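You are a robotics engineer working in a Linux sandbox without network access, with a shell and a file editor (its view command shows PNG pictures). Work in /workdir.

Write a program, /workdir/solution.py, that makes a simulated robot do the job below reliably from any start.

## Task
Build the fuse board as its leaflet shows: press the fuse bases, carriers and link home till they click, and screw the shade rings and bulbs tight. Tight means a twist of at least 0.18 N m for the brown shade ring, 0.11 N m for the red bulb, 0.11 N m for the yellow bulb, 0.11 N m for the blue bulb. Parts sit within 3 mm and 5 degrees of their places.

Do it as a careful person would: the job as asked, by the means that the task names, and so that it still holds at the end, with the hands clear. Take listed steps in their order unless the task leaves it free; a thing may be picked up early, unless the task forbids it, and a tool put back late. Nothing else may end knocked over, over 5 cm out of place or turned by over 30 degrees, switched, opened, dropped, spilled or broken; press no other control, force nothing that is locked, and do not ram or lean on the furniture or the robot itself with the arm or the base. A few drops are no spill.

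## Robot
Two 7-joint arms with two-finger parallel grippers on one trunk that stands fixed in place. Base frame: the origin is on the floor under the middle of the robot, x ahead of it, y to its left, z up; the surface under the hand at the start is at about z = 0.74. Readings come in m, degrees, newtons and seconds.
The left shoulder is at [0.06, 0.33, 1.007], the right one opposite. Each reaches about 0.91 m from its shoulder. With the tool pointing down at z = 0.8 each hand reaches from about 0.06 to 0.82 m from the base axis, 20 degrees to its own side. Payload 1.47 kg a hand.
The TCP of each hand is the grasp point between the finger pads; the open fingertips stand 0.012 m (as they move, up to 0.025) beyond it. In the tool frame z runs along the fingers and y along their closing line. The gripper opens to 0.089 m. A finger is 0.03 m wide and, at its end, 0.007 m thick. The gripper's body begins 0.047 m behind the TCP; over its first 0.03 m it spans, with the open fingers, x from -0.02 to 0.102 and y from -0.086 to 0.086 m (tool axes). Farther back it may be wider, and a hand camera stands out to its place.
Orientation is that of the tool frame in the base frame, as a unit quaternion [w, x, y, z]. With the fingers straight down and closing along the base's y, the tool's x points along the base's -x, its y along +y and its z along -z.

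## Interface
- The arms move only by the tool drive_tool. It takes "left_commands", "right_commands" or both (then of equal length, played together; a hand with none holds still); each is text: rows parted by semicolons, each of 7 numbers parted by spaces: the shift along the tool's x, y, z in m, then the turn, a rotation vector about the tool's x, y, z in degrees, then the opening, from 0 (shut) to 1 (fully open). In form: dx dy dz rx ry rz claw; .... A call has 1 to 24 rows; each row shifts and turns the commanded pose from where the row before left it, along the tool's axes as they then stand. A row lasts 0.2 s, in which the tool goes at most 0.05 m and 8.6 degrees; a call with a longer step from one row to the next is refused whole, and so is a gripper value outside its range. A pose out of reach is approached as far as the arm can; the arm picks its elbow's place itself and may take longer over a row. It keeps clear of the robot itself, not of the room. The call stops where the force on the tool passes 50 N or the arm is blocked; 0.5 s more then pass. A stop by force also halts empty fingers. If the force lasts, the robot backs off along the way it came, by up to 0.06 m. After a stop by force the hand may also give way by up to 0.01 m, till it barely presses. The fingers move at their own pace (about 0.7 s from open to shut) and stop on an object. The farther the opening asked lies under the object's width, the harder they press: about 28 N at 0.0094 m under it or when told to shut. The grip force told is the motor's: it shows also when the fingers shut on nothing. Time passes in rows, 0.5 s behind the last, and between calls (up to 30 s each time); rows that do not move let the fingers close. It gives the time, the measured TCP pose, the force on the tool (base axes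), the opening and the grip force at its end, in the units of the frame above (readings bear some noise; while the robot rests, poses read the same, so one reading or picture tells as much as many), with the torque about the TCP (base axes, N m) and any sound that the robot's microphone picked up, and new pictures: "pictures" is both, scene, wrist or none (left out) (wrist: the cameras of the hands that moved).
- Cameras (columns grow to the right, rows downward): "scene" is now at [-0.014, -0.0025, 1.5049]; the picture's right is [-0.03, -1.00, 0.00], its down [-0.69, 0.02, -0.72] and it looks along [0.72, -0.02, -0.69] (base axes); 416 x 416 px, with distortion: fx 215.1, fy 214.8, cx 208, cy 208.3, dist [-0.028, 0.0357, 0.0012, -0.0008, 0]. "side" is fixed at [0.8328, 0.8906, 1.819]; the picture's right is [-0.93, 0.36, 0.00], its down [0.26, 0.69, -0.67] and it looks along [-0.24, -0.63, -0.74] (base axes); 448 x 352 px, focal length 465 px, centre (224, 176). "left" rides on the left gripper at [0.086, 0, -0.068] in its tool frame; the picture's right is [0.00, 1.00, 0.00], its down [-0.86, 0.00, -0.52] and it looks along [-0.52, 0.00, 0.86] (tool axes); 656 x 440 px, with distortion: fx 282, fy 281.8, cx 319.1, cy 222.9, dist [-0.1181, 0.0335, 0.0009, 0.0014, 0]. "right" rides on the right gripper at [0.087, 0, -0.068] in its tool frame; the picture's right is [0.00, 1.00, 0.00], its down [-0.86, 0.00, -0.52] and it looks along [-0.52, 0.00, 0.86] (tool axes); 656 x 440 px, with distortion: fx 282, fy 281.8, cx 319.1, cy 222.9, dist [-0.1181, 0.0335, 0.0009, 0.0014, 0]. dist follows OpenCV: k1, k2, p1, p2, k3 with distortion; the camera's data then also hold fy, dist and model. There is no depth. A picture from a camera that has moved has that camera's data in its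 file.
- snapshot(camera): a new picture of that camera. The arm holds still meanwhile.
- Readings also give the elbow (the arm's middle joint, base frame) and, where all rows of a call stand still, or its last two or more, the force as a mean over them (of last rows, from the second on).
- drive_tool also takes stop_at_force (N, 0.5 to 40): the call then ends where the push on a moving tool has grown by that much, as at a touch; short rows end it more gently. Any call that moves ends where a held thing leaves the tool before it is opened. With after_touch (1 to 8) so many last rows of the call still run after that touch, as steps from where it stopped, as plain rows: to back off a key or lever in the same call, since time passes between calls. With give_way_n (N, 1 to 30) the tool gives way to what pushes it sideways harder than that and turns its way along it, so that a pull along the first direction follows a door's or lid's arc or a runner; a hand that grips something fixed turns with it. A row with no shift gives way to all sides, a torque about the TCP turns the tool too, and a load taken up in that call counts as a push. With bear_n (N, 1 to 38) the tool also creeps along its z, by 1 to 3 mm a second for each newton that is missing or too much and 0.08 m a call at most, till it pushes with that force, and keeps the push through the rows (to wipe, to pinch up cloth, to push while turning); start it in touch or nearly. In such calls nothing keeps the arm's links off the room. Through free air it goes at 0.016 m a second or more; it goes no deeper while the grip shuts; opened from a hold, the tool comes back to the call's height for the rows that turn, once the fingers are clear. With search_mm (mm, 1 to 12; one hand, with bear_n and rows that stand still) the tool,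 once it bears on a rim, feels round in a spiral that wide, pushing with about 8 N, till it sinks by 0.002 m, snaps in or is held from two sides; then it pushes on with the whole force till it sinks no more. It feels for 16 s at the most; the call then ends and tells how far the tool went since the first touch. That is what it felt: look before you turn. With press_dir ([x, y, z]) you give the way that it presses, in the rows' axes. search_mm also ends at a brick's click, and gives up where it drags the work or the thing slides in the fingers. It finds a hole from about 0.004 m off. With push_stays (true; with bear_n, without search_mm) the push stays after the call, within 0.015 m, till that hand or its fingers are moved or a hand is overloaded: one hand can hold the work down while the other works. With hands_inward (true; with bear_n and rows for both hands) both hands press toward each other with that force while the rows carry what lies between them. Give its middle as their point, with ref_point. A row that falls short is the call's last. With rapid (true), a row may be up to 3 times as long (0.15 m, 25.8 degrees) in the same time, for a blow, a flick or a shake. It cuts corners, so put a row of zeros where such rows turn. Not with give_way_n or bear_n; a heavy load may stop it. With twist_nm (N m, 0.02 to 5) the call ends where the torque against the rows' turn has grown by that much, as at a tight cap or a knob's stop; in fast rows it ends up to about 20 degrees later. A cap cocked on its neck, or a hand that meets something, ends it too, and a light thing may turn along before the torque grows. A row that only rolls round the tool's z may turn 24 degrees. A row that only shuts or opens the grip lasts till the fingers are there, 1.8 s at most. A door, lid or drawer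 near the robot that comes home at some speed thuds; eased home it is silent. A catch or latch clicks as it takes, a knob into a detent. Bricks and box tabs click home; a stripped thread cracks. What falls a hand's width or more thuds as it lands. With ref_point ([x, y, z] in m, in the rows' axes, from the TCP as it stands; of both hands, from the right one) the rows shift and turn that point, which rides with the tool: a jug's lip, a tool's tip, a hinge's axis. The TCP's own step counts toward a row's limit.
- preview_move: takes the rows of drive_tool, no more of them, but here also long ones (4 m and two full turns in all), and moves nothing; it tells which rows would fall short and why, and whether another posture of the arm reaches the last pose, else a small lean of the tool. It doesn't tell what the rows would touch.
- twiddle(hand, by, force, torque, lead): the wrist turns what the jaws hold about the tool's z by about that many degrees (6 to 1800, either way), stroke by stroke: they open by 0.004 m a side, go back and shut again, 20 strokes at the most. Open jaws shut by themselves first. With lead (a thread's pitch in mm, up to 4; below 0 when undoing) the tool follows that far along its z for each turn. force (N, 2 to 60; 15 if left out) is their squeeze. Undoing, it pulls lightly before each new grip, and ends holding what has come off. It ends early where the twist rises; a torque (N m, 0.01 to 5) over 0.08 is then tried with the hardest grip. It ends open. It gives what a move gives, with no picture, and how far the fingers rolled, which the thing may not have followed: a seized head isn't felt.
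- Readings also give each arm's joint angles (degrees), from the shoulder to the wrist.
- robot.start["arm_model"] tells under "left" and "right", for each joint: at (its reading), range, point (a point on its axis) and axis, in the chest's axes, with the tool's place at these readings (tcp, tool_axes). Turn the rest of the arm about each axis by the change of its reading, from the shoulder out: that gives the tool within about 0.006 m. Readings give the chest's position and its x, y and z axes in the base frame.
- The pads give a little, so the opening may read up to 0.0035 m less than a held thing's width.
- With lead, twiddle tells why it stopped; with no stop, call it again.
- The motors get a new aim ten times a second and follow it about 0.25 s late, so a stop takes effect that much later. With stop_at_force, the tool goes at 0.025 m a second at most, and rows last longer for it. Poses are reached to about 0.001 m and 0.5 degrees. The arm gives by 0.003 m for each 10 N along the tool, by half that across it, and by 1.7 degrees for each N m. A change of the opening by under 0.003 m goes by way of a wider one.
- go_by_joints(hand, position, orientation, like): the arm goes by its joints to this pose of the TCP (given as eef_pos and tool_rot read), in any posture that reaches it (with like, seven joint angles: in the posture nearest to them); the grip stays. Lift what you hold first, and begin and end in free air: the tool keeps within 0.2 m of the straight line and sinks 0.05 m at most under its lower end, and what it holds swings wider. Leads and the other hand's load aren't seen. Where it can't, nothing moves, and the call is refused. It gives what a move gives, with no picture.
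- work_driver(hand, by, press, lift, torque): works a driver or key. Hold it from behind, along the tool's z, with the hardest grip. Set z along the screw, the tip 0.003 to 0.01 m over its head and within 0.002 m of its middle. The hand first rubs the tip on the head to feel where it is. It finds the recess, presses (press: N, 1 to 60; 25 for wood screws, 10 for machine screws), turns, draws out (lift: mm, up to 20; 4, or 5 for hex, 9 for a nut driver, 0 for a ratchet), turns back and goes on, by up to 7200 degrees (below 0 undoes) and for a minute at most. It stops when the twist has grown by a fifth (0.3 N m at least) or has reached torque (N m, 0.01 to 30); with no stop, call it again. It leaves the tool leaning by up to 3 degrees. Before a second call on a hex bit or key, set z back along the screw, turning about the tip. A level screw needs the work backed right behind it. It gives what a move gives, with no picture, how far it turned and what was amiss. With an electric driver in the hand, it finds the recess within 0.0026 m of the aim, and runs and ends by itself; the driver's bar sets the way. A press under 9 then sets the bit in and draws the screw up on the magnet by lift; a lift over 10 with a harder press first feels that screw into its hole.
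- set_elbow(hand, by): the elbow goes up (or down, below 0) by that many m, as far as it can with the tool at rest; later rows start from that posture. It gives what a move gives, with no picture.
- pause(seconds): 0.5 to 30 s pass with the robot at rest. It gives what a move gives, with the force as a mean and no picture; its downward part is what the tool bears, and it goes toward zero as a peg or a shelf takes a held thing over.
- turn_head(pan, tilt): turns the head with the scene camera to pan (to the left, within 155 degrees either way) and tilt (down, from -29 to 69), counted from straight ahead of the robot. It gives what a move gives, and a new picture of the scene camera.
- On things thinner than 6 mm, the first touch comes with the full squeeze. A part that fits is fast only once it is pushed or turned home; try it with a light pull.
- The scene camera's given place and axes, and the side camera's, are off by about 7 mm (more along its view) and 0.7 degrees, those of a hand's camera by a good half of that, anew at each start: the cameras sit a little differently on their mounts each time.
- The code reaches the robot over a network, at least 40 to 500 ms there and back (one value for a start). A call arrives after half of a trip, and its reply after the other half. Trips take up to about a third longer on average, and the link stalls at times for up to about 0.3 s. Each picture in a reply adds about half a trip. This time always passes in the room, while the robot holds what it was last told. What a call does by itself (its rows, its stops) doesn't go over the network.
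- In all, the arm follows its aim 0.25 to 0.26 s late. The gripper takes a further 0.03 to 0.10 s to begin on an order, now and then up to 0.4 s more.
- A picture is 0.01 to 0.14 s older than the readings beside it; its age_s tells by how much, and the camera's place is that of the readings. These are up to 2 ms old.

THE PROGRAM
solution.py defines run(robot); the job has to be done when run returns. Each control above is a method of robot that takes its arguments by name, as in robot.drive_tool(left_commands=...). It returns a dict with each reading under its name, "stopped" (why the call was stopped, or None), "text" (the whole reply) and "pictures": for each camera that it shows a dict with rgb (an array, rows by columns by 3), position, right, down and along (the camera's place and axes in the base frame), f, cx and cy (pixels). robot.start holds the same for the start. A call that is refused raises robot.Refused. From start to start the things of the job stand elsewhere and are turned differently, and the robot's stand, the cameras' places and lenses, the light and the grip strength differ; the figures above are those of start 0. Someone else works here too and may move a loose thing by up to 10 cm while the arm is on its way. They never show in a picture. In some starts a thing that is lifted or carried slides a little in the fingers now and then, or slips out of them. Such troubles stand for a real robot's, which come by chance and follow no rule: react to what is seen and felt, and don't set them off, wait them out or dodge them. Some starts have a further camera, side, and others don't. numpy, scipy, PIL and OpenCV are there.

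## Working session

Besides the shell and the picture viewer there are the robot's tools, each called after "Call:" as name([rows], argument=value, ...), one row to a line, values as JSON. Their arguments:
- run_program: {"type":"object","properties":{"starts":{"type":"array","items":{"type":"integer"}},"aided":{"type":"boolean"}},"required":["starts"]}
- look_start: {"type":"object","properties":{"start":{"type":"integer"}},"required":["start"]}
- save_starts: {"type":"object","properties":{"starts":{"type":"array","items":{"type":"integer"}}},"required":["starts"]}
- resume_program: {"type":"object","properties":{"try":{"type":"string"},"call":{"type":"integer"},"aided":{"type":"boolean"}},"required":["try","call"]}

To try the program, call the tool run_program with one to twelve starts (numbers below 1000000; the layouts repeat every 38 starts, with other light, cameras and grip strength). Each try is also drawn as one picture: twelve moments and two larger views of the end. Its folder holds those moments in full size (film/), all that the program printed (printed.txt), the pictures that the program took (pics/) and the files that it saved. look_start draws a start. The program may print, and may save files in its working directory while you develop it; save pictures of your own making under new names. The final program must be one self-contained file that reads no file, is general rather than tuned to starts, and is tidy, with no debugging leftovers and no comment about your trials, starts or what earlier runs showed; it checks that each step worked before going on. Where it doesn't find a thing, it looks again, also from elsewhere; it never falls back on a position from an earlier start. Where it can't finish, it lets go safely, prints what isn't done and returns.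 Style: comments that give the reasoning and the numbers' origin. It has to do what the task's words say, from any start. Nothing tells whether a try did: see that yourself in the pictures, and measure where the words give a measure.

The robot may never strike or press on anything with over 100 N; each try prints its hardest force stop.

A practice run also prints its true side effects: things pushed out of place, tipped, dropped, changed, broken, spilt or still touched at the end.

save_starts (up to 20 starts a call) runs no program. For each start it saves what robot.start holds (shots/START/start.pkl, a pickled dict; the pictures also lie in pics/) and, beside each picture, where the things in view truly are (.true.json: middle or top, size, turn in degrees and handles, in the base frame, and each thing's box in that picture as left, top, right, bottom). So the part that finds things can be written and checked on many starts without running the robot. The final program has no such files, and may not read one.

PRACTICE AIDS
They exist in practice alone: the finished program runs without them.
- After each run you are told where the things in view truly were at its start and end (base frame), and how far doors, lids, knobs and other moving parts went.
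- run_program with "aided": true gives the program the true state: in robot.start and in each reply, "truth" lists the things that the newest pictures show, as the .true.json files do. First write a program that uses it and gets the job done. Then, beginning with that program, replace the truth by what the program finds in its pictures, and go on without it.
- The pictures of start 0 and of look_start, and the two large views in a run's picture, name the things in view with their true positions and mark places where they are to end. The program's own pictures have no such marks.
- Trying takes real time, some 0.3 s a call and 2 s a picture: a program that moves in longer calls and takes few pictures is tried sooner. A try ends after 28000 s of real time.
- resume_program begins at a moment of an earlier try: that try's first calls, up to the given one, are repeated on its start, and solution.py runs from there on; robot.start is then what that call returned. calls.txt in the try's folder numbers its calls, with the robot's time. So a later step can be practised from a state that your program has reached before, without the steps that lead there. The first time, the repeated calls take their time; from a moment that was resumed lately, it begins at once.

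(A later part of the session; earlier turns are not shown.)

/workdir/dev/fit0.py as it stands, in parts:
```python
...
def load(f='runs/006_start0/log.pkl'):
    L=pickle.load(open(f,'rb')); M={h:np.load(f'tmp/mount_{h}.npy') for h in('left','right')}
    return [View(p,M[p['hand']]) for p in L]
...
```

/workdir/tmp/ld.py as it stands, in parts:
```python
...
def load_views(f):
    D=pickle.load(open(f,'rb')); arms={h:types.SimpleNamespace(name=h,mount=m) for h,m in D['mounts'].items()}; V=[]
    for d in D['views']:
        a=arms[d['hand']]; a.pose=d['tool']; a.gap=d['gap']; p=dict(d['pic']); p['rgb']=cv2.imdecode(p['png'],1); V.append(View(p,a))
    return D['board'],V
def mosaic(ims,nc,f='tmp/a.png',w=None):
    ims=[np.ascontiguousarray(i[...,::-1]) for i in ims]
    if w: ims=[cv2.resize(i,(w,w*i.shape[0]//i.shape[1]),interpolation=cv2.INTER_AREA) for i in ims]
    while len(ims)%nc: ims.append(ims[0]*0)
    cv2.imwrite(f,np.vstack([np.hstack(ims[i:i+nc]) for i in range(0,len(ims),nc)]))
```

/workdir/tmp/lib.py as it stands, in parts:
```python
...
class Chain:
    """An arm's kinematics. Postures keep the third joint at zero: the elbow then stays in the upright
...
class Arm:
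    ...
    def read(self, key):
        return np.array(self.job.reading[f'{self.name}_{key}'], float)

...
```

```bash
cd /workdir; cat src/m1_models.py
```

```text
# ---------------------------------------------------------------- the kit and the bench, as measured

LIGHT, DARK, BRASS, RED, YELLOW, BLUE, STEEL = range(1, 8)
VOXELS = (100, 100, 90)  # 1 mm cells about a shape's middle


class Shape:
    """A solid made of boxes (x0, x1, y0, y1, z0, z1), or turned from a profile of (radius, z) points.
    Paint is a list of (box, colour); marks are edges that are only printed or sunk into the surface."""

    def __init__(self, colour, boxes=(), profile=(), creases=(), paint=(), marks=()):
        self.colour, self.boxes, self.profile = colour, np.array(boxes, float), np.array(profile, float)
        self.round = len(profile) > 0
        cells = grid(*[np.arange(n) - n / 2 + 0.5 for n in VOXELS])
        within = lambda box: np.all((cells > box[0::2]) & (cells < box[1::2]), 1)
        edges = [np.hstack([mark, np.tile(np.r_[Z, Z], (len(mark), 1))]) for mark in marks]
        if self.round:
            section = np.zeros((900, 720), np.uint8)
            cv2.fillPoly(section, [np.round(10 * (self.profile + (0, 45))).astype(np.int32)], 1)
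            solid = section[(10 * (cells[:, 2] + 45)).astype(int), (10 * length(cells[:, :2])).astype(int)] > 0
            self.hull = np.vstack([circle(r, z, 24)[:, :3] for r, z in profile])
            edges += [np.hstack([circle(*profile[i], 28), np.zeros((28, 6))]) for i in creases]
        else:
            solid = np.any([within(box) for box in self.boxes], 0)
            self.hull = np.vstack([corners(box) for box in self.boxes])
            for box, axis, sides in itertools.product(self.boxes.reshape(-1, 3, 2), range(3), grid((0, 1), (0, 1))):
                across = [(axis + 1) % 3, (axis + 2) % 3]
                ends = box.T.copy()
                ends[:, across] = box[across, sides.astype(int)]
                if np.ptp(box[axis]) > 5:  # each edge point carries the normals of its two faces
                    points = segment(*ends, int(np.ptp(box[axis]) / 7) + 2)
                    normals = np.eye(3)[across] * (2 * sides[:, None] - 1)
                    edges.append(np.hstack([points, np.tile(normals.ravel(), (len(points), 1))]))
        colours = solid * np.uint8(colour)
        for box, tint in paint:
            colours[solid & within(np.array(box))] = tint
        self.cells = colours.reshape(VOXELS)
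        self.edges = np.vstack(edges) if edges else np.zeros((0, 12))
        skin = solid & ~np.all([np.roll(self.cells, s, a) for a in range(3) for s in (-1, 1)], 0).ravel()
        self.skin, self.skin_colours = cells[skin], colours[skin]
        self.sparse = np.vstack([self.hull, self.skin[::len(self.skin) // 90]])

    def contains(self, points):
        index = np.clip(points + np.array(VOXELS) / 2, 0, np.array(VOXELS) - 1).astype(int)
        return self.cells[index[..., 0], index[..., 1], index[..., 2]] > 0

    def outline(self, eye):
        """The edge points (with directions) that can be seen from a point in the shape's frame."""
        edges, sight = self.edges, unit(eye - self.edges[:, :3])
        if self.round:  # add the points where the line of sight grazes the curved wall
            a, b = self.profile, np.roll(self.profile, -1, 0)
            r, z = np.vstack([0.75 * a + 0.25 * b, 0.25 * a + 0.75 * b]).T
            dr, dz = np.tile(unit(b - a), (2, 1)).T
            cosine = (dz * r - dr * (z - eye[2])) / (dz * length(eye[:2]) + 1e-9)
            edges = edges[:, :6]
            for side in (-1, 1):
                angle = np.arctan2(eye[1], eye[0]) + side * np.arccos(np.clip(cosine, -1, 1))
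                c, s = np.cos(angle), np.sin(angle)
                edges = np.vstack([edges, np.c_[r * c, r * s, z, dr * c, dr * s, dz][(abs(cosine) < 1) & (dz > 0)]])
        else:
            edges = edges[np.maximum(dot(sight, edges[:, 6:9]), dot(sight, edges[:, 9:])) > 0.05, :6]
        rays = edges[:, None, :3] + unit(eye - edges[:, :3])[:, None] * np.arange(1.5, 70, 1.5)[:, None]
        return edges[self.contains(rays).sum(1) < (3 if self.round else 1)]


class Kind:
    """What a part is and how it is fitted. `home` is its place in the board's frame (none for domes and
    rings, which fit any holder); it has to come straight down over the last `entry` mm, and meets
    the thread, if it has one, `thread` mm above home."""

    def __init__(self, name, stage, shape, homes, entry, grips, thread=0.0, twist=0.0):
        self.name, self.stage, self.shape, self.homes = name, stage, shape, homes
        self.entry, self.grips, self.thread, self.twist = entry, grips, thread, twist
        self.symmetry = turn(Z, np.arange(0, 360, 15 if shape.round else 180))


def centred(width, depth, z0, z1, y=0.0):
    return -width / 2, width / 2, y - depth / 2, y + depth / 2, z0, z1


# The board's frame has its origin in the middle of the board's top, x away from the robot.
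COLUMNS = {RED: 105.2, YELLOW: 18.1, BLUE: -69.1}
FUSE_ROW, TAB_ROW, LAMP_ROW, NEUTRAL = -45.15, 11.85, 55.0, -128.0
TABLE_TOP, MAT_TOP = -42.0, -30.0
STAGES = 'bases', 'link and carriers', 'domes', 'rings', 'bulbs'


def base_kind(name, column, width, depth, height):
    top, pitch = height / 2, 0.32 * depth
    slots = [centred(6, 16, top - 1, top, y) for y in (-pitch, pitch)]
    shape = Shape(LIGHT, [centred(width, depth, -top, top)], paint=[(slot, BRASS) for slot in slots])
    box = shape.boxes[0]
    grips = [(X, box), (Y, box), (Z, box)]
    return Kind(name, 0, shape, [shift((FUSE_ROW, column, top)) @ turn(Z, 90)], 10, grips)


def carrier_kind(name, column, floor, width, depth, plate, handle, label):
    """Two blades 12 long, a plate, and a handle 18 high; `floor` is the top of what it plugs into."""
    top = (30 + plate) / 2
    boxes = [centred(width, depth, 12 - top, top - 18), centred(*handle, top - 18, top)]
    blades = [centred(2, 12, -top, 12 - top, y) for y in (-0.32 * depth, 0.32 * depth)]
    paint = [(blade, BRASS) for blade in blades] + [(centred(9, 0.3 * depth, top - 1, top), label)]
    shape = Shape(DARK if label == DARK else LIGHT, boxes + blades, paint=paint)
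    grips = [(axis, box) for box in shape.boxes[:2] for axis in (X, Y)]
    return Kind(name, 1, shape, [shift((FUSE_ROW, column, floor + top - 12)) @ turn(Z, 90)], 13, grips)


def bulb_kind(name, colour):
    globe = [(22 * np.cos(a), 14.6 + 22 * np.sin(a)) for a in np.radians(np.arange(-30, 91, 15))]
    profile = [(0, -36.5), (9, -36.5), (13, -32), (13, -16), (13.8, -12), (16.7, -4)] + globe
    shape = Shape(colour, profile=profile, paint=[(centred(40, 40, -40, -16), STEEL)])
    home = shift((LAMP_ROW, COLUMNS[colour], 57))
    return Kind(name, 4, shape, [home], 22, [(Y, centred(6, 44, 11.6, 17.6))], thread=9.6, twist=0.11)


def kit():
    holders = lambda z: [shift((LAMP_ROW, y, z)) for y in COLUMNS.values()]
    dome = Shape(LIGHT, creases=(0, 1, 5, 6), profile=[(24.5, -12), (28.3, -12), (28.7, -6), (28.6, 0), (27.7, 6),
                                                       (25.2, 12), (19.3, 12), (19.3, 9), (24.5, 4)])
    ring = Shape(DARK, creases=range(4), profile=[(19.2, -6), (25, -6), (25, 6), (19.2, 6)])
    return [base_kind('large fuse base', COLUMNS[RED], 40, 86, 30),
            base_kind('medium fuse base', COLUMNS[YELLOW], 33, 70, 26),
            base_kind('small fuse base', COLUMNS[BLUE], 27, 56, 22),
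            carrier_kind('neutral link', NEUTRAL, 18, 22, 52, 6, (14, 30), DARK),
            carrier_kind('large fuse carrier', COLUMNS[RED], 30, 38, 82, 8, (13.5, 52.5), RED),
            carrier_kind('medium fuse carrier', COLUMNS[YELLOW], 26, 31, 66, 8, (13.5, 42.2), YELLOW),
            carrier_kind('small fuse carrier', COLUMNS[BLUE], 22, 25, 52, 8, (13.5, 33.3), BLUE),
            Kind('lamp dome', 2, dome, holders(12), 42, [(Y, centred(6, 57.2, -8, 3))]),
            Kind('shade ring', 3, ring, holders(30), 18, [(Y, centred(6, 50, -6, 6))], thread=6.6, twist=0.18),
            bulb_kind('red bulb', RED), bulb_kind('yellow bulb', YELLOW), bulb_kind('blue bulb', BLUE)]


# What stands fixed round the board, in its frame, each box with the surface that a camera sees on it.
UNKNOWN, TABLE, MAT, BOARD, WOOD = range(5)
BENCH = [((-400, 190, -520, 700, -60, TABLE_TOP), TABLE), ((-140, 190, -400, 400, -42, MAT_TOP), MAT),
         ((-100, 100, -155, 155, -30, 0), BOARD),
         ((-113, -101, -62, 62, -30, -20), WOOD), ((101, 113, -62, 62, -30, -20), WOOD),  # the board's stops
         ((-50, 50, 156, 168, -30, -20), WOOD), ((-50, 50, -168, -156, -30, -20), WOOD),
         ((180, 190, -400, 400, -30, -5), WOOD), ((108, 152, -385, -185, -30, -12), WOOD),  # rail, bulb rack
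         ((47, 63, 337, 363, -30, -16), WOOD), ((47, 63, 269, 295, -30, -16), WOOD),  # rests for the carriers
         ((47, 63, 202, 228, -30, -16), WOOD), ((135, 151, 269, 295, -30, -16), WOOD),
         ((-73, -17, -140, -116, 0, 18), UNKNOWN),  # the neutral block
         ((-156, 282, 409, 700, -42, 14), UNKNOWN), ((-140, 270, 445, 690, -42, 45), UNKNOWN),  # bin, cloths in it
         ((-900, 0, -900, -540, -700, 900), UNKNOWN)]  # the shelf
HOLDER_STEPS = (24.0, 6.6), (18.5, 41.0)  # radius and height of a lamp holder's flange and tube
LEAFLET_FOOT, LEAFLET_SLOPE = 192.0, 1.7  # the leaflets lean back from behind the rail
```

```bash
cd /workdir; cat src/m2_arm.py src/m3_terrain.py
```

```text
# ---------------------------------------------------------------- arm and hand

FULL_GAP = 88.9
PAD_LENGTH, PAD_HALF_WIDTH = 38.0, 15.0
CAMERA = shift((86.5, 0, -67.5)) @ turn(Y, -31.1) @ turn(Z, 90)  # nominal mount, from the task's figures


def tip(gap):
    """How far the fingertips stand beyond the TCP: they swing on 55 mm links as the hand shuts."""
    return np.sqrt(55.0 ** 2 - (gap / 2 - 9.0) ** 2) - 30.04


def finger_points(gap):
    """The outside of both fingers in the tool frame: pads 7 thick, a rib behind them, then the links."""
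    pad = np.vstack([grid(np.linspace(-15, 15, 5), (0, 7), [0]), grid((-15, 15), (0, 7), (-7, -15, -26, -38))])
    rib = grid((-8, 8), [13.5], (-11, -20, -30))
    link = np.vstack([grid((-14, 14), (0, 17), [-42]), grid((-8, 8), [26], [-51]), grid((-8, 8), [34], [-60])])
    side = np.vstack([pad, rib, link]) + (0, gap / 2, tip(gap))
    return np.vstack([side, side * (1, -1, 1)])


def palm_points(gap):
    """The rest of the hand in the tool frame: knuckles, body, the box on its back, camera and flange."""
    knuckle = grid((-8, 8), (-1, 1), [1]) * (1, 55 + 0.37 * gap, -35 - 0.37 * gap)
    body = np.vstack([grid((-20, 0, 18, 36), np.linspace(-52, 52, 7), [-47]),
                      grid((-28, 37), np.linspace(-50, 50, 5), [-85]), grid((-20, 25), (-56, 56), (-70, -100))])
    back = grid([-58], (-16, 16), (-80, -100, -120))
    camera = np.array([(x, y, z) for x, z in ((73, -77), (86, -70), (99, -65), (113, -87), (55, -103)) for y in (-14, 14)])
    flange = np.vstack([circle(radius, z, 8)[:, :3] for radius, z in ((48, -150), (55, -200), (55, -290))])
    return np.vstack([knuckle, body, back, camera, flange])


class Chain:
    """An arm's kinematics. Postures keep the third joint at zero: the elbow then stays in the upright
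    plane through shoulder and wrist, which holds it off the shelf beside the bench."""

    def __init__(self, model, chest):
        self.range = np.array(model['range'], float)
        self.axes, self.points = unit(np.array(model['axis'], float)), 1000 * (np.array(model['point']) + chest)
        self.tool = shift(1000 * (np.array(model['tcp']) + chest))
        self.tool[:3, :3] = Rotation.from_matrix(np.transpose(model['tool_axes'])).as_matrix()
        links = self.links(-np.array(model['at']))  # from here on everything refers to all joints at zero
        self.axes = np.array([link[:3, :3] @ axis for link, axis in zip(links, self.axes)])
        self.points = np.array([moved(link, point[None])[0] for link, point in zip(links, self.points)])
        self.tool = links[6] @ self.tool
        self.shoulder, elbow, wrist = self.points[[0, 3, 4]]
        self.upper, self.fore = elbow - self.shoulder, wrist - elbow
        self.wrist_out, _, self.wrist_down = abs(origin(self.tool) - wrist)

    def links(self, joints):
        poses = [np.eye(4)]
        for i in range(7):
            poses.append(poses[-1] @ turn_about(self.points[i], self.axes[i], joints[..., i]))
        return poses[1:]

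    def forward(self, joints):
        """The tool's pose, the elbow and the wrist."""
        links = self.links(joints)
        elbow, wrist = (moved(links[i], self.points[i][None])[..., 0, :] for i in (3, 4))
        return links[6] @ self.tool, elbow, wrist

    def solve(self, tools):
        """Joint angles for an array of tool poses, a strain (inf where out of reach), elbow and wrist."""
        z = tools[:, :3, 2]
        flange = origin(tools) - self.wrist_down * z
        upper, fore = length(self.upper), length(self.fore)
        crook = np.arctan(abs(self.fore[0] / self.fore[2]))  # the forearm's roll axis misses the elbow
        wrist = flange - self.wrist_out * unit((flange - self.shoulder) * (1, 1, 0))
        for _ in range(14):  # the wrist sits off the tool's axis, on the side that the forearm decides
            span = length(wrist - self.shoulder)
            out = (wrist - self.shoulder) / span[:, None]
            side = unit(np.cross(Z, out))
            bend = np.arccos(np.clip((upper ** 2 + span ** 2 - fore ** 2) / (2 * upper * span), -1, 1))[:, None]
            elbow = self.shoulder + upper * (np.cos(bend) * out + np.sin(bend) * np.cross(out, side))
            along = unit(wrist - elbow)
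            along = np.cos(crook) * along + np.sin(crook) * np.cross(side, along)
            hinge = np.cross(along, z)
            spread = length(hinge)
            hinge = unit(hinge) * np.where(dot(hinge, side) < 0, -1, 1)[:, None]
            miss = flange - self.wrist_out * np.cross(z, hinge) - wrist
            wrist = wrist + 0.8 * miss
        joints, rotation = np.zeros((len(tools), 7)), np.eye(3)
        for i, start, end in ((0, Y, side), (1, self.upper, elbow - self.shoulder), (3, self.fore, wrist - elbow),
                              (4, Y, hinge), (5, self.tool[:3, 2], z), (6, self.tool[:3, 0], tools[:, :3, 0])):
            axis, start = rotation @ self.axes[i], rotation @ start
            joints[:, i] = np.degrees(np.arctan2(dot(np.cross(start, end), axis), dot(start, end)))
            rotation = rotation @ turn(self.axes[i], joints[:, i])[:, :3, :3]
        # The model is good to 6 mm, and a stretched arm or a straight wrist follows lines badly.
        spare = upper + fore - span
        room = np.minimum(joints - self.range[:, 0], self.range[:, 1] - joints).min(1)
        fine = (length(miss) < 1) & (spare > 9) & (span > 250) & (spread > 0.3) & (room > 8) & (abs(joints[:, 4]) < 84)
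        strain = np.maximum(1 - spare / 35, 0) + np.maximum(1 - spread / 0.5, 0) + np.maximum(1 - room / 30, 0)
        return joints, np.where(fine, strain, np.inf), elbow, wrist

    def limb_points(self, elbow, wrist):
        """Points on balls round the elbow, the forearm and the wrist, whose housings bulge sideways."""
        spokes = np.vstack([X, -X, Y, -Y, -Z])
        balls = ((self.shoulder + elbow) / 2, 65), (elbow, 72), ((elbow + wrist) / 2, 62), (wrist, 58)
        return np.concatenate([centre[:, None] + radius * spokes for centre, radius in balls], 1)


class Terrain:
    """The height of everything on the bench, on a 1 mm grid in the board's frame. Whatever lies
    below that height counts as solid, which suits a hand that always comes from above."""
    LOW, SIZE = np.array([-560, -640]), (1000, 1400)

    def __init__(self, board, parts):
        self.to_board = inv(board)
        heights = np.full(self.SIZE, TABLE_TOP, np.float32)
        heights = np.maximum(heights, (TABLE_TOP + LEAFLET_SLOPE * (
            np.arange(self.SIZE[0], dtype=np.float32)[:, None] + np.float32(self.LOW[0] - LEAFLET_FOOT))))
        for box, _ in BENCH:
            (x0, y0), (x1, y1) = np.maximum(np.reshape(box[:4], (2, 2)).T - self.LOW, 0).astype(int)
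            heights[x0:x1, y0:y1] = np.maximum(heights[x0:x1, y0:y1], box[5])
        for y, (radius, top) in itertools.product(COLUMNS.values(), HOLDER_STEPS):
            cv2.circle(heights, (int(y - self.LOW[1]), int(LAMP_ROW - self.LOW[0])), round(radius), top, -1)
        self.bare = heights.copy()
        for part in parts:
            index, z = self.cells(moved(part.pose, part.kind.shape.skin))
            np.maximum.at(heights, index, z + 0.5)
        discs = {gap: cv2.getStructuringElement(cv2.MORPH_ELLIPSE, (2 * gap + 1,) * 2) for gap in (2, 7)}
        self.heights = {0: heights, **{gap: cv2.dilate(heights, disc) for gap, disc in discs.items()}}

    def cells(self, points):
        points = moved(self.to_board, points)
        index = np.clip(points[..., :2] - self.LOW, 0, np.array(self.SIZE) - 1).astype(int)
        return (index[..., 0], index[..., 1]), points[..., 2]

    def above(self, points, gap):
        """Each point's height over all that stands within `gap` (0, 2 or 7 mm) of it sideways."""
        index, z = self.cells(points)
        return z - self.heights[gap][index]

    def hand_room(self, tools, opening):
        """Room left (mm, below 0 where it is too tight) for the hand at work, with its fingers near things."""
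        return np.minimum(self.above(moved(tools, finger_points(opening)), 2).min(-1) - 1.5,
                          self.above(moved(tools, palm_points(opening)), 7).min(-1) - 6)

    def travel_room(self, tools, points):
        """The same for points that ride on the tool while the arm travels."""
        return self.above(moved(tools, points), 7).min(-1) - 10
```

```bash
cd /workdir; cat src/m4_view.py
```

```text
# ---------------------------------------------------------------- pictures

def sample(image, pixels, mode=cv2.INTER_LINEAR):
    """The image's values at an array of pixel places of any shape."""
    flat = pixels.reshape(-1, 2).astype(np.float32)
    table = np.resize(flat, (len(flat) // 1000 + 1, 1000, 2))
    values = cv2.remap(image, table, None, mode, borderMode=cv2.BORDER_REPLICATE)
    return values.reshape((-1,) + image.shape[2:])[:len(flat)].reshape(pixels.shape[:-1] + image.shape[2:])


def hull_of(pixels):
    return cv2.convexHull(np.round(np.clip(pixels, -3000, 3000)).astype(np.int32))


class View:
    """A picture with its camera. A hand camera's place is the tool's reading times the arm's mount."""

    def __init__(self, picture, arm=None):
        self.rgb, self.arm = picture['rgb'], arm
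        self.focal = np.array([picture['f'], picture.get('fy', picture['f'])])
        self.centre = np.array([picture['cx'], picture['cy']])
        self.distortion = np.array(picture.get('dist', np.zeros(5)), float)
        self.hidden = np.zeros(self.rgb.shape[:2], np.uint8)
        if arm is None:
            self.fixed = shift(1000 * np.array(picture['position']))
            self.fixed[:3, :3] = np.column_stack([picture['right'], picture['down'], picture['along']])
        else:
            self.tool, self.gap = arm.pose, arm.gap
            self.hide_hand()

    @property
    def camera(self):
        return self.fixed if self.arm is None else self.tool @ self.arm.mount

    def hide_hand(self):
        self.hidden[:] = 0
        inner, end = self.gap / 2, tip(self.gap)
        boxes = [(-16, 16, inner - 0.3, inner + 8, end - 39, end + 0.5), (-10, 10, inner, inner + 14, end - 45, end - 10),
                 (-16, 16, inner - 8, inner + 22, end - 58, end - 38), (-10, 10, inner, inner + 50, end - 80, end - 48),
                 (-20, 37, 0, 55, -60, -46)]
        for box, side in itertools.product(boxes, (1, -1)):
            points = grid(*[np.linspace(box[i], box[i + 1], 4) for i in (0, 2, 4)]) * (1, side, 1)
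            cv2.fillConvexPoly(self.hidden, hull_of(self.project(moved(self.tool, points))), 1)
        self.hidden[:3] = self.hidden[-3:] = self.hidden[:, :3] = self.hidden[:, -3:] = 1
        self.hidden = cv2.dilate(self.hidden, np.ones((5, 5), np.uint8))

    def project(self, points):
        camera = self.camera
        local = (points - origin(camera)) @ camera[:3, :3]
        flat = local[..., :2] / np.maximum(local[..., 2:], 1)
        k1, k2, p1, p2, _ = self.distortion
        r2 = np.minimum(dot(flat, flat), 4)[..., None]
        skew = (flat @ (p2, p1))[..., None]
        return (flat * (1 + k1 * r2 + k2 * r2 ** 2 + 2 * skew) + r2 * (p2, p1)) * self.focal + self.centre

    def sees(self, points):
        return sample(self.hidden, self.project(points), cv2.INTER_NEAREST) == 0

    def match(self, edges, radius, lines=False):
        """Looks across each edge point, `radius` pixels either way, for the strongest step in colour (or
        bright line). Returns how its pixel moves with the point, how far off it lies, and its strength."""
        points, pixels = edges[:, :3], self.project(edges[:, :3])
        slopes = (self.project(points[:, None] + 0.1 * np.eye(3)) - pixels[:, None]) / 0.1
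        along = unit(np.sum(edges[:, 3:6, None] * slopes, 1))
        across = along[:, ::-1] * (-1, 1)
        steps = np.arange(-radius - 2, radius + 2.1, 0.5)
        places = pixels[:, None] + steps[:, None] * across[:, None]
        strips = places + np.array([-1, 0, 1])[:, None, None, None] * along[:, None]
        profile = sample(self.rgb, strips).mean(0)
        profile = (profile[:, :-2] + 2 * profile[:, 1:-1] + profile[:, 2:]) / 4
        if lines:
            grey = profile[..., 1:].mean(2)
            strength = np.maximum(grey[:, 3:-3] - np.maximum(grey[:, :-6], grey[:, 6:]), 0)
        else:
            strength = length(profile[:, 4:-2] - profile[:, 2:-4])
        steps = steps[4:-4]
        peaks = (strength[:, 1:-1] >= strength[:, :-2]) & (strength[:, 1:-1] > strength[:, 2:])
        best = np.argmax(peaks * strength[:, 1:-1] * np.exp(-(steps[1:-1] / radius) ** 2), 1)
        rows = np.arange(len(edges))
        a, b, c = (strength[rows, best + i] for i in range(3))
        offset = steps[best + 1] + 0.25 * np.clip((a - c) / np.minimum(a - 2 * b + c, -1e-6), -2, 2)
        return np.sum(slopes * across[:, None], 2), offset, b * peaks[rows, best]


def solve_robustly(rows, offsets, scale, prior, back):
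    """Least squares that discounts outliers beyond `scale` pixels. `prior` holds the inverse spreads
    of the unknowns, and `back` the step that would lead to their expected values."""
    step = np.zeros(rows.shape[1])
    for softness in (4, 2, 1, 1):
        weights = 1 / (1 + ((offsets - rows @ step) / (scale * softness)) ** 2)
        normal = (rows.T * weights) @ rows + np.diag(prior ** 2)
        step = np.linalg.solve(normal, (rows.T * weights) @ offsets + prior ** 2 * back)
    return step, offsets - rows @ step


def spot_board(view, centre, reach, cell):
    """Slides a colour sketch of the board over the picture, redrawn as if seen from above at the
    board's height. Returns how well it matches (up to 1) and the board's pose."""
    def spread(half_x, half_y):
        xs, ys = np.arange(-half_x, half_x + 1, cell), np.arange(-half_y, half_y + 1, cell)
        return grid(xs, ys, [0]).reshape(len(xs), len(ys), 3)

    ground, patch = spread(135 + reach, 200 + reach) + centre, spread(135, 200)
    rgb = np.log(sample(view.rgb, view.project(ground)) + np.float32(8))
    tint = (rgb[..., [0, 2]] - rgb[..., [1]]) * view.sees(ground)[..., None]
    best = -1, None
    for yaw in np.arange(-24, 25, 2):
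        x, y, _ = np.moveaxis(moved(turn(Z, -yaw), patch), -1, 0)
        sketch = np.where(((abs(x) < 100) & (abs(y) < 155))[..., None], (0.55, -0.5), (-0.45, -0.15))
        for column, tab in zip(COLUMNS.values(), ((1.3, 0), (0.15, -1.4), (-0.6, 0.6))):
            sketch[(abs(x - TAB_ROW) < 6) & (abs(y - column) < 14)] = tab
            sketch[np.hypot(x - LAMP_ROW, y - column) < 24] = 0.2, -0.1
        scores = cv2.matchTemplate(tint.astype(np.float32), sketch.astype(np.float32), cv2.TM_CCOEFF_NORMED)
        at = np.unravel_index(scores.argmax(), scores.shape)
        if scores[at] > best[0]:
            best = scores[at], shift(ground[at] - patch[0, 0]) @ turn(Z, yaw)
    return best


PRINTED_LINES = np.vstack([rectangle((FUSE_ROW, y, 0), *half, 8) for y, half in
                           zip(COLUMNS.values(), ((42.7, 19.75), (34.65, 16.26), (27.67, 13.14)))])
BOARD_EDGES = np.vstack([rectangle((0, 0, 0), 100, 155, 10)] +
                        [rectangle((TAB_ROW, y, 0), 6.2, 14.2, 5) for y in COLUMNS.values()])


def fit_board(views, board, radii, terrain, arms=()):
    """Fits the board's pose, and the camera mounts of the given arms, to the board's print and rim.
    Returns the pose and the share of the edge points that then lie within 0.7 pixels."""
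    for radius in radii:
        rows, offsets, tried = [], [], 0
        for view, (edges, lines) in itertools.product(views, ((PRINTED_LINES, True), (BOARD_EDGES, False))):
            edges = carried(board, edges)
            edges = edges[view.sees(edges[:, :3]) & in_sight(view, edges[:, :3], terrain)]
            if len(edges) < 5:
                continue
            slopes, offset, strength = view.match(edges, radius, lines)
            row = np.zeros((len(edges), 4 + 6 * len(arms)))
            row[:, :3], row[:, 3] = slopes, np.radians(np.cross(edges[:, :3] - origin(board), slopes)[:, 2])
            if view.arm in arms:
                at, camera = 4 + 6 * arms.index(view.arm), view.camera
                row[:, at:at + 3] = -slopes @ camera[:3, :3]
                row[:, at + 3:at + 6] = -np.radians(np.cross(edges[:, :3] - origin(camera), slopes) @ camera[:3, :3])
            rows.append(row[strength > 5])
            offsets.append(offset[strength > 5])
            tried += len(edges)
        if tried < 40:
            return board, 0.0
        prior = np.array([0.1, 0.1, 0.5 if arms else 1e3, 1] + [0.5, 0.5, 0.5, 2, 2, 2] * len(arms))
        step, rest = solve_robustly(np.vstack(rows), np.concatenate(offsets), max(radius / 6, 0.35), prior, 0)
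        board = shift(step[:3]) @ board @ turn(Z, step[3])
        for arm, change in zip(arms, step[4:].reshape(-1, 6)):
            arm.mount = arm.mount @ shift(change[:3]) @ turn(change[3:])
    return board, np.sum(abs(rest) < 0.7) / tried


def carried(pose, edges):
    return np.hstack([moved(pose, edges[:, :3]), edges[:, 3:6] @ pose[:3, :3].T])


def in_sight(view, points, terrain):
    """Which points have nothing of the terrain between them and the camera."""
    rays = points[:, None] + unit(origin(view.camera) - points)[:, None] * np.arange(4, 130, 4)[:, None]
    return terrain.above(rays, 0).min(1) > -1
```

```bash
cd /workdir; cat src/m6_motion.py src/x_survey.py; cat tmp/ld.py tmp/t.py
```

```text
# ---------------------------------------------------------------- moving an arm

class Arm:
    """One arm with its hand and camera: readings, straight moves, and checked travel by the joints."""

    def __init__(self, job, name):
        self.job, self.name, self.mount = job, name, CAMERA
        self.chain = Chain(job.reading['arm_model'][name], np.array(job.reading['chest position']))
        self.opening = self.gap  # the gap last asked for
        self.part, self.grip = None, None  # what it holds, and the tool's pose in that part's frame

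    def read(self, key):
        return np.array(self.job.reading[f'{self.name}_{key}'], float)

    @property
    def pose(self):
        pose = shift(1000 * self.read('eef_pos'))
        pose[:3, :3] = Rotation.from_quat(np.roll(self.read('tool_rot'), -1)).as_matrix()
        return pose

    @property
    def gap(self):
        return 1000 * float(self.read('finger_gap'))

    @property
    def joints(self):
        return self.read('joint angles')

    def drive(self, poses, openings=None, **options):
        """Runs through the poses, one a row, from where the tool stands. Returns the last reply."""
        openings = np.broadcast_to(self.opening if openings is None else openings, len(poses))
        steps = inv(np.array([self.pose, *poses[:-1]])) @ np.array(poses)
        rows = np.c_[origin(steps) / 1000, turn_of(steps), np.clip(openings / 89, 0, 1)]
        self.opening = openings[-1]
        for batch in np.array_split(rows, (len(rows) + 23) // 24):
            text = ';'.join(' '.join(f'{value:.5f}' for value in row) for row in batch)
            reply = self.job.call('drive_tool', **{f'{self.name}_commands': text}, **options)
            if reply['stopped']:
                break
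        return reply

    def line(self, target, step=25.0, start=None):
        """Poses along the straight way to the target, at most `step` mm and 8 degrees apart."""
        start = self.pose if start is None else start
        way, angles = origin(target) - origin(start), turn_of(inv(start) @ target)
        count = int(max(length(way) / step, length(angles) / 8)) + 1
        shares = np.linspace(0, 1, count + 1)[1:, None]
        return list(shift(shares * way) @ start @ turn(shares * angles))

    def slide(self, target, step=25.0, **options):
        return self.drive(self.line(target, step), **options)

    def settle(self, target):
        """Takes out what the motors left over; a move ends up to 1 mm off, the readings are good to 0.1."""
        for _ in range(3):
            error = inv(self.pose) @ target
            if length(origin(error)) < 0.35 and length(turn_of(error)) < 0.4:
                break
            self.slide(target)

    def set_gap(self, opening):
        return self.drive([self.pose], opening)

    def load_points(self):
        """Points on the hand and on what it holds, in the tool frame."""
        points = [finger_points(self.gap), palm_points(self.gap)]
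        return np.vstack(points + ([moved(inv(self.grip), self.part.kind.shape.sparse)] if self.part else []))

    def postures(self, tools, terrain):
        """Joint angles and strain for tool poses; the strain is inf where the arm's links would touch."""
        joints, strain, elbow, wrist = self.chain.solve(tools)
        fine = np.isfinite(strain)
        strain[fine] += np.where(terrain.above(self.chain.limb_points(elbow[fine], wrist[fine]), 7).min(1) > 0, 0, np.inf)
        return joints, strain

    def leg_is_clear(self, start, end, terrain, points):
        count = int(abs(end - start).max() / 6 + abs(end - start)[:4].max()) + 3
        tools, elbow, wrist = self.chain.forward(np.linspace(start, end, count))
        limbs = self.chain.limb_points(elbow, wrist)
        room = np.minimum(terrain.travel_room(tools, points), terrain.above(limbs, 7).min(1))
        other = self.job.other(self)
        other_tool, *other_joints = other.chain.forward(other.joints)
        bodies = np.array([origin(other_tool), origin(other_tool) - 130 * other_tool[:3, 2], *other_joints])
        apart = length(np.concatenate([moved(tools, points[::8]), limbs], 1)[:, :, None] - bodies).min((1, 2))
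        room = np.minimum(room, apart - 115)
        return room.min() >= min(0, room[0] - 1, room[-1] - 1)  # no tighter than where it begins or ends

    def travel(self, target, joints, terrain):
        """Goes by the joints, as low as it safely can, so that a part that slips does not fall far.
        Pitching the shoulder up lifts the hand even where it stands at the end of its reach."""
        start, points = self.joints, self.load_points()
        raised = lambda posture, angle: posture - angle * np.eye(7)[1]
        for first, last in sorted(itertools.product((0, 3, 6, 10, 16, 25, 40), repeat=2), key=sum):
            route = [start] + [raised(start, first)] * (first > 0) + [raised(joints, last)] * (last > 0) + [joints]
            if all(self.leg_is_clear(a, b, terrain, points) for a, b in zip(route, route[1:])):
                for posture in route[1:-1]:
                    self.leg(posture)
                return self.leg(joints, target)
        raise Trouble(f'no clear way for the {self.name} arm')

    def leg(self, joints, target=None, splits=3):
        target = self.chain.forward(joints)[0] if target is None else target
        try:
            reply = self.job.call('go_by_joints', hand=self.name, position=(origin(target) / 1000).tolist(), like=joints.tolist(),
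                                  orientation=np.roll(Rotation.from_matrix(target[:3, :3]).as_quat(), 1).tolist())
        except self.job.robot.Refused:  # a wide swing strays too far from the straight line: take it in halves
            if not splits:
                raise Trouble(f'the {self.name} arm refused a move')
            self.leg((self.joints + joints) / 2, splits=splits - 1)
            return self.leg(joints, target, splits - 1)
        if reply['stopped'] or length(origin(self.pose) - origin(target)) > 8:
            raise Trouble(f'the {self.name} arm was stopped: {reply["stopped"]}')

    def picture(self):
        self.job.call('pause', seconds=0.5)  # a picture is up to 0.14 s old, so the arm has to be at rest
        return View(self.job.call('snapshot', camera=self.name)['pictures'][self.name], self)

    def look(self, spot, offset, terrain, wrist=None):
        """A picture of a spot from about `offset` away, with the last joint near `wrist` if that is given.
        The spot comes 12 degrees off the camera's axis, on the side that the fingers leave free."""
        homeward = unit((self.chain.shoulder - spot - offset) * (1, 1, 0))
        pulls, rolls = grid(np.arange(0, 241, 30), np.arange(0, 360, 15)).T
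        eyes = spot + offset + pulls[:, None] * homeward
        sight = unit(spot - eyes)
        aimed = turn(unit(np.cross(Z, sight + 1e-4 * X)), np.degrees(np.arccos(sight[:, 2])))
        tools = shift(eyes) @ aimed @ turn(Z, rolls) @ turn(X, -12) @ inv(self.mount)
        joints, cost = self.postures(tools, terrain)
        cost += pulls / 30 + abs(joints - self.joints)[:, :6].max(1) / 60
        cost += abs(joints[:, 6] - (self.joints[6] if wrist is None else wrist)) / 60
        cost[terrain.travel_room(tools, self.load_points()) < 10] = np.inf
        best = np.argmin(cost)
        if np.isinf(cost[best]):
            raise Trouble('no place to look from')
        self.travel(tools[best], joints[best], terrain)
        return self.picture()

    def park(self, terrain):
        """Draws the hand back in front of its shoulder, clear of the other arm's work."""
        tools = shift(self.chain.shoulder * (1, 1, 1) + (235, 25 if self.name == 'left' else 0, 40))
        tools = tools @ turn(Z, np.arange(0, 360, 15)) @ turn(Y, 180)
        if length(origin(tools[0]) - origin(self.pose)) > 20:
            joints, cost = self.postures(tools, terrain)
            best = np.argmin(cost + abs(joints[:, 6] - self.joints[6]) / 100)
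            self.travel(tools[best], joints[best], terrain)


SURVEY = {'left': [(-190, 330), (-190, 170), (-190, 10), (-40, 200), (-40, 340), (100, 340), (100, 200), (100, 50)],
          'right': [(-230, -80), (-230, -240), (-230, -400), (-70, -400), (-70, -250), (90, -400), (90, -250), (100, -100)]}

class Job:
    def __init__(self, robot):
        self.robot, self.reading = robot, robot.start
        self.arms = [Arm(self, 'left'), Arm(self, 'right')]
        self.parts = []

    def call(self, name, **arguments):
        reply = getattr(self.robot, name)(**arguments)
        if 'left_eef_pos' in reply:
            self.reading = reply
        return reply

    def other(self, arm):
        return self.arms[1 - self.arms.index(arm)]

    def on_board(self, *point):
        return moved(self.board, np.array([point], float))[0]

def run(robot):
    import pickle, time
    job = Job(robot)
    score, job.board = spot_board(View(robot.start['pictures']['scene']), np.array([620, 0, 782]), 220, 4)
    print(score, origin(job.board), turn_of(job.board))
    job.board = shift(origin(job.board))
    ter = Terrain(job.board, [])
    views = []
    job.arms[1].park(ter)
    for arm, side in zip(job.arms, (1, -1)):
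        spot = job.on_board(-15, 20 * side, 0)
        mine = []
        for (dx, dy), wrist in (((-70, 0), 120), ((0, 90), 40), ((40, 10), -40), ((-60, -60), -120)):
            mine.append(arm.look(spot, np.array([dx, dy * side, 225]), ter, wrist))
            if len(mine) == 1 and side == 1:
                score, job.board = spot_board(mine[0], origin(job.board), 60, 2)
                print(score, origin(job.board), turn_of(job.board))
                ter = Terrain(job.board, [])
        views += mine
        job.board, share = fit_board(views, job.board, (12, 9, 6, 4, 3, 2), ter, job.arms[:1 + (side < 0)])
        ter = Terrain(job.board, [])
        print(share, origin(job.board).round(2), turn_of(job.board).round(2), origin(arm.mount).round(2), turn_of(inv(CAMERA) @ arm.mount).round(2))
        for x, y in SURVEY[arm.name]:
            try:
                views.append(arm.look(job.on_board(x, y, MAT_TOP), np.array([0, 0, 280]), ter))
            except Trouble as e: print(x, y, e)
        arm.park(ter)
    job.board, share = fit_board(views, job.board, (3, 2, 2), ter, job.arms)
    print(share, origin(job.board).round(2), turn_of(job.board).round(2), [origin(arm.mount).round(2) for arm in job.arms], job.reading['time_s'], time.process_time())
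    pickle.dump(dict(board=job.board, mounts={a.name: a.mount for a in job.arms}, views=[dict(hand=v.arm.name, tool=v.tool, gap=v.gap,
        pic=dict(png=cv2.imencode('.png', v.rgb)[1], f=v.focal[0], fy=v.focal[1], cx=v.centre[0], cy=v.centre[1], dist=v.distortion)) for v in views]), open('survey.pkl', 'wb'))
import pickle,time,sys,types
np.set_printoptions(suppress=True,precision=2,linewidth=170)
def load_views(f):
    D=pickle.load(open(f,'rb')); arms={h:types.SimpleNamespace(name=h,mount=m) for h,m in D['mounts'].items()}; V=[]
    for d in D['views']:
        a=arms[d['hand']]; a.pose=d['tool']; a.gap=d['gap']; p=dict(d['pic']); p['rgb']=cv2.imdecode(p['png'],1); V.append(View(p,a))
    return D['board'],V
def mosaic(ims,nc,f='tmp/a.png',w=None):
    ims=[np.ascontiguousarray(i[...,::-1]) for i in ims]
    if w: ims=[cv2.resize(i,(w,w*i.shape[0]//i.shape[1]),interpolation=cv2.INTER_AREA) for i in ims]
    while len(ims)%nc: ims.append(ims[0]*0)
    cv2.imwrite(f,np.vstack([np.hstack(ims[i:i+nc]) for i in range(0,len(ims),nc)]))
import json,glob,collections
def truth(s):
    out={}
    for f in glob.glob(f'/workdir/shots/{s}/pics/*.true.json'):
        for t in json.load(open(f))['things']:
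            out[(t['name'],tuple(t['centre']))]=t
    return list(out.values())
if __name__=='__main__':
    by=collections.defaultdict(list)
    for s in range(38):
        T=truth(s)
        for t in T: by[t['name']].append((s,t))
    for n,l in by.items():
        print(n,l[0][1]['size'],len(l), set(k for s,t in l for k in t))
        if 'dome' in n or 'ring' in n:
            print('  ', '; '.join(f"{s}:{t['centre'][0]:.2f},{t['centre'][1]:.2f},{t['centre'][2]:.3f} t{t['tilt']}" for s,t in l))
        else:
            print('  ', '; '.join(f"{s}:{t['centre'][0]:.2f},{t['centre'][1]:.2f},{t['centre'][2]:.3f} y{t['yaw']:.0f} t{t['tilt']}" for s,t in l))
```

View /workdir/start0/pics/000_side.png

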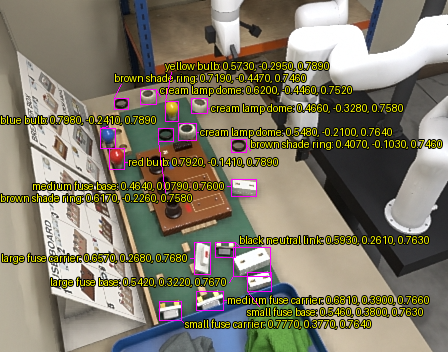

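```bash
cd /workdir; cat > tmp/a1.py <<'E'
exec(open('tmp/lib.py').read()); exec(open('tmp/ld.py').read())
board,V=load_views('runs/012_start0/survey.pkl')
mosaic([v.rgb for v in V[4:12]+V[16:20]],3,w=560)
import pickle
S=pickle.load(open('shots/0/start.pkl','rb'))
for h in ('left','right'):
    m=S['arm_model'][h]; print(h,m['range'])
    c=Chain(m,np.array(S['chest position'])); print(c.axes); print(c.points); print(c.tool)
for s in range(38):
    S=pickle.load(open(f'shots/{s}/start.pkl','rb'))
    print(s,S['left_joint angles'],S['right_joint angles'],np.array(S['right_elbow'])*1000, S['chest position'])
E
python3 tmp/a1.py
```

```text
left [[-175.0, 175.0], [-116.0, 118.0], [-175.0, 175.0], [-3.0, 181.0], [-175.0, 175.0], [-95.0, 178.0], [-175.0, 175.0]]
[[ 0.  0. -1.]
 [-0.  1.  0.]
 [-0. -0. -1.]
 [-0.  1.  0.]
 [-0.  0. -1.]
 [ 0.  1.  0.]
 [ 0.  0. -1.]]
[[  60.    330.1  1006.9 ]
 [  60.    330.1  1006.9 ]
 [  59.99  330.14 1299.92]
 [ 112.52  330.09 1299.85]
 [  35.02  330.09 1642.3 ]
 [  35.02  330.09 1642.3 ]
 [ -40.97  330.09 1739.29]]
[[  -1.     -0.     -0.    -40.97]
 [   0.     -1.     -0.    330.08]
 [  -0.     -0.      1.   1889.09]
 [   0.      0.      0.      1.  ]]
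right [[-175.0, 175.0], [-116.0, 118.0], [-175.0, 175.0], [-3.0, 181.0], [-175.0, 175.0], [-95.0, 178.0], [-175.0, 175.0]]
[[ 0.  0.  1.]
 [ 0.  1.  0.]
 [ 0.  0.  1.]
 [ 0.  1.  0.]
 [-0.  0.  1.]
 [ 0.  1. -0.]
 [-0. -0.  1.]]
[[  60.   -329.9  1006.9 ]
 [  60.   -329.9  1006.9 ]
 [  60.01 -329.93 1299.89]
 [ 112.49 -329.9  1299.88]
 [  34.92 -329.93 1642.35]
 [  34.92 -329.93 1642.35]
 [ -41.08 -329.86 1739.37]]
[[  -1.     -0.     -0.    -41.05]
 [   0.     -1.     -0.   -329.86]
 [  -0.     -0.      1.   1889.17]
 [   0.      0.      0.      1.  ]]
0 [37.2, -23.0, -15.8, 123.7, -6.2, 78.6, -156.1] [80.7, -29.8, -49.6, 126.2, -23.1, 75.4, -138.7] [  79.7 -451.1 1277.5] [0.0, 0.0001, 1.0069]
1 [53.0, -8.9, -22.9, 111.0, -3.6, 77.2, -148.9] [76.5, -38.8, -43.4, 122.6, -25.5, 87.9, -138.9] [  58.4 -485.7 1258. ] [-0.0001, 0.0, 1.0072]
2 [60.9, -25.4, -22.4, 117.2, -9.4, 86.6, -138.9] [81.4, -28.1, -49.6, 124.3, -21.7, 75.8, -139.1] [  83.3 -441.6 1279.9] [-0.0, -0.0001, 1.0071]
3 [46.4, -10.2, -17.9, 115.7, -3.2, 74.1, -150.3] [82.5, -24.5, -50.6, 123.2, -19.5, 73.9, -139.9] [  86.  -426.8 1287.8] [-0.0001, 0.0001, 1.007]
4 [38.1, -20.3, -15.2, 121.2, -5.3, 78.5, -155.2] [62.6, -33.4, -24.4, 120.8, -13.1, 90.2, -138.2] [  24.6 -447.5 1281.5] [-0.0, -0.0002, 1.0072]
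5 [40.1, -13.3, -13.7, 116.1, -3.2, 76.9, -152.5] [85.2, -23.3, -50.0, 113.7, -17.8, 82.1, -139.9] [  91.5 -418.2 1289.9] [0.0, 0.0001, 1.0071]
6 [39.2, -15.0, -14.3, 123.8, -3.9, 70.8, -153.4] [82.6, -23.6, -49.7, 119.9, -18.3, 76.6, -140.2] [  87.2 -420.2 1287.8] [0.0, -0.0, 1.0068]
7 [46.7, -11.1, -18.3, 112.8, -3.5, 77.8, -150.5] [60.7, -22.6, -21.9, 118.4, -8.3, 82.8, -138.7] [  43.1 -399.6 1297.4] [0.0, -0.0, 1.007]
8 [61.3, -25.4, -22.8, 118.8, -9.6, 84.9, -138.7] [62.6, -32.7, -24.6, 122.0, -13.0, 88.3, -138.0] [  26.2 -445.6 1277.4] [-0.0001, 0.0, 1.0071]
9 [73.2, -14.1, -42.3, 118.5, -9.9, 72.4, -145.2] [-81.7, 33.9, 103.1, 108.7, -33.3, 81.5, -150.5] [ 134.  -473.8 1259. ] [-0.0, -0.0002, 1.0071]
10 [37.3, -23.6, -16.6, 127.8, -6.8, 75.0, -156.2] [57.1, -26.4, -19.8, 117.4, -8.7, 87.6, -140.4] [  30.  -413.7 1290.9] [0.0001, -0.0001, 1.007]
11 [50.7, -17.0, -12.6, 118.0, -3.7, 78.7, -140.6] [62.6, -32.6, -24.6, 122.1, -13.0, 88.1, -138.0] [  25.4 -443.5 1280.7] [-0.0, 0.0001, 1.007]
12 [36.8, -24.0, -15.9, 124.0, -6.5, 79.3, -156.5] [84.3, -25.0, -49.2, 114.7, -18.9, 82.6, -139.6] [  90.1 -425.6 1286.6] [0.0, 0.0001, 1.0071]
13 [36.3, -26.3, -16.9, 129.1, -7.6, 76.3, -157.1] [82.5, -28.4, -48.0, 117.4, -20.9, 82.9, -139.1] [  84.9 -443.8 1280. ] [-0.0001, 0.0, 1.007]
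14 [77.8, -25.8, -52.7, 124.7, -21.3, 72.8, -145.4] [83.2, -27.8, -49.0, 118.8, -20.9, 80.9, -138.9] [  85.  -438.7 1281. ] [-0.0001, -0.0, 1.0071]
15 [39.0, -16.6, -14.8, 124.1, -4.4, 72.0, -153.9] [83.2, -20.1, -50.9, 120.6, -16.2, 73.1, -141.1] [  90.6 -402.  1293.6] [-0.0002, 0.0, 1.0071]
16 [39.9, -13.8, -13.8, 116.3, -3.3, 77.2, -152.7] [80.5, -32.7, -47.6, 123.2, -23.9, 81.0, -138.3] [  77.3 -462.9 1273. ] [0.0, -0.0, 1.007]
17 [66.7, -16.4, -42.0, 112.8, -11.1, 79.8, -152.1] [59.2, -25.7, -21.4, 120.1, -9.2, 84.1, -139.4] [  32.4 -409.9 1292.5] [-0.0, 0.0, 1.007]
18 [79.9, -54.3, -41.4, 124.6, -33.0, 99.8, -133.6] [25.9, -3.4, 5.3, 110.0, 0.3, 73.4, -148.9] [  89.2 -308.6 1302. ] [-0.0, 0.0, 1.0071]
19 [62.5, -29.8, -24.3, 121.5, -11.8, 86.2, -138.1] [37.1, -7.2, -7.8, 112.6, -1.0, 74.6, -150.4] [  76.5 -328.2 1304.3] [-0.0001, -0.0001, 1.0069]
20 [39.5, -15.3, -14.2, 117.6, -3.8, 77.3, -153.3] [59.6, -24.8, -21.5, 119.5, -8.9, 83.9, -139.2] [  36.6 -406.2 1294. ] [0.0, -0.0, 1.0071]
21 [39.2, -15.6, -14.5, 123.0, -4.0, 72.1, -153.5] [80.4, -30.8, -49.3, 126.5, -23.6, 76.0, -138.6] [  78.9 -454.9 1275.3] [-0.0001, -0.0002, 1.007]
22 [76.9, -14.6, -45.6, 119.0, -10.9, 71.7, -144.2] [76.4, -39.0, -45.3, 127.5, -26.8, 83.0, -138.2] [  59.9 -490.3 1259.7] [0.0001, 0.0, 1.007]
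23 [61.0, -32.4, -23.3, 120.5, -12.2, 89.8, -138.9] [65.2, -11.4, -35.8, 121.3, -7.2, 68.2, -147.3] [  80.8 -357.3 1305.6] [-0.0001, 0.0, 1.0068]
24 [38.2, -20.9, -16.1, 125.7, -5.9, 74.5, -155.2] [82.9, -22.3, -51.5, 123.8, -18.3, 71.4, -140.4] [  88.9 -416.4 1289.5] [-0.0001, -0.0001, 1.0071]
25 [38.0, -21.0, -15.7, 123.5, -5.7, 76.9, -155.3] [81.8, -26.9, -49.7, 123.1, -20.9, 76.0, -139.4] [  84.  -439.3 1283.9] [-0.0001, -0.0, 1.0071]
26 [35.4, -26.6, -15.7, 122.0, -7.0, 83.8, -157.9] [60.1, -20.1, -20.8, 114.5, -7.1, 84.5, -138.8] [  51.4 -385.2 1299.5] [-0.0001, -0.0, 1.0071]
27 [27.0, -6.0, 2.1, 117.3, 0.2, 68.7, -151.0] [-60.6, 36.2, 89.9, 101.8, -36.8, 80.4, -143.6] [ 191.3 -454.2 1244.8] [0.0, -0.0002, 1.0069]
28 [37.1, -21.1, -14.6, 116.0, -5.2, 84.5, -156.0] [82.6, -24.0, -50.4, 122.3, -19.0, 74.4, -140.0] [  89.2 -422.8 1288.1] [-0.0001, 0.0, 1.0068]
29 [39.2, -16.9, -14.9, 121.8, -4.4, 74.6, -153.8] [83.2, -19.8, -49.6, 116.0, -15.3, 77.6, -141.3] [  94.7 -401.1 1292.9] [0.0, -0.0001, 1.0067]
30 [63.5, -40.6, -35.5, 124.8, -22.2, 90.1, -145.0] [55.1, -9.9, -25.4, 114.8, -4.4, 74.2, -148.8] [  76.7 -348.1 1300.9] [0.0001, 0.0001, 1.007]
31 [60.6, -21.1, -21.3, 114.4, -7.5, 85.4, -138.8] [74.8, -42.1, -39.7, 118.2, -25.6, 95.9, -139.6] [  49.5 -502.3 1252.4] [0.0, -0.0, 1.007]
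32 [37.0, -24.6, -16.9, 129.1, -7.2, 74.6, -156.5] [54.9, -11.0, -25.7, 116.5, -4.9, 73.5, -149.0] [  72.9 -350.6 1302.6] [0.0001, -0.0001, 1.0071]
33 [74.6, -34.2, -49.1, 115.5, -25.2, 88.5, -148.4] [83.0, -21.7, -49.3, 116.6, -16.6, 78.5, -140.8] [  89.3 -413.3 1293. ] [0.0, 0.0, 1.0069]
34 [85.1, -31.8, -61.0, 119.2, -28.1, 78.9, -145.9] [59.1, -20.3, -20.0, 113.1, -6.8, 86.2, -139.3] [  49.5 -386.  1298.7] [-0.0, -0.0, 1.0071]
35 [40.8, -11.1, -13.2, 115.0, -2.6, 75.9, -151.5] [75.0, -40.9, -43.9, 127.5, -27.2, 85.1, -138.5] [  54.6 -497.  1254. ] [0.0001, -0.0, 1.007]
36 [49.7, -10.3, -20.7, 114.2, -3.8, 75.5, -149.8] [78.3, -35.1, -45.2, 122.0, -24.2, 84.8, -138.8] [  69.4 -473.3 1269.1] [0.0001, 0.0, 1.0069]
37 [22.4, -3.1, 3.2, 109.2, 0.2, 73.9, -154.5] [82.3, -30.1, -49.0, 121.9, -22.7, 79.7, -138.3] [  86.3 -450.6 1278. ] [0.0001, 0.0001, 1.0069]
```

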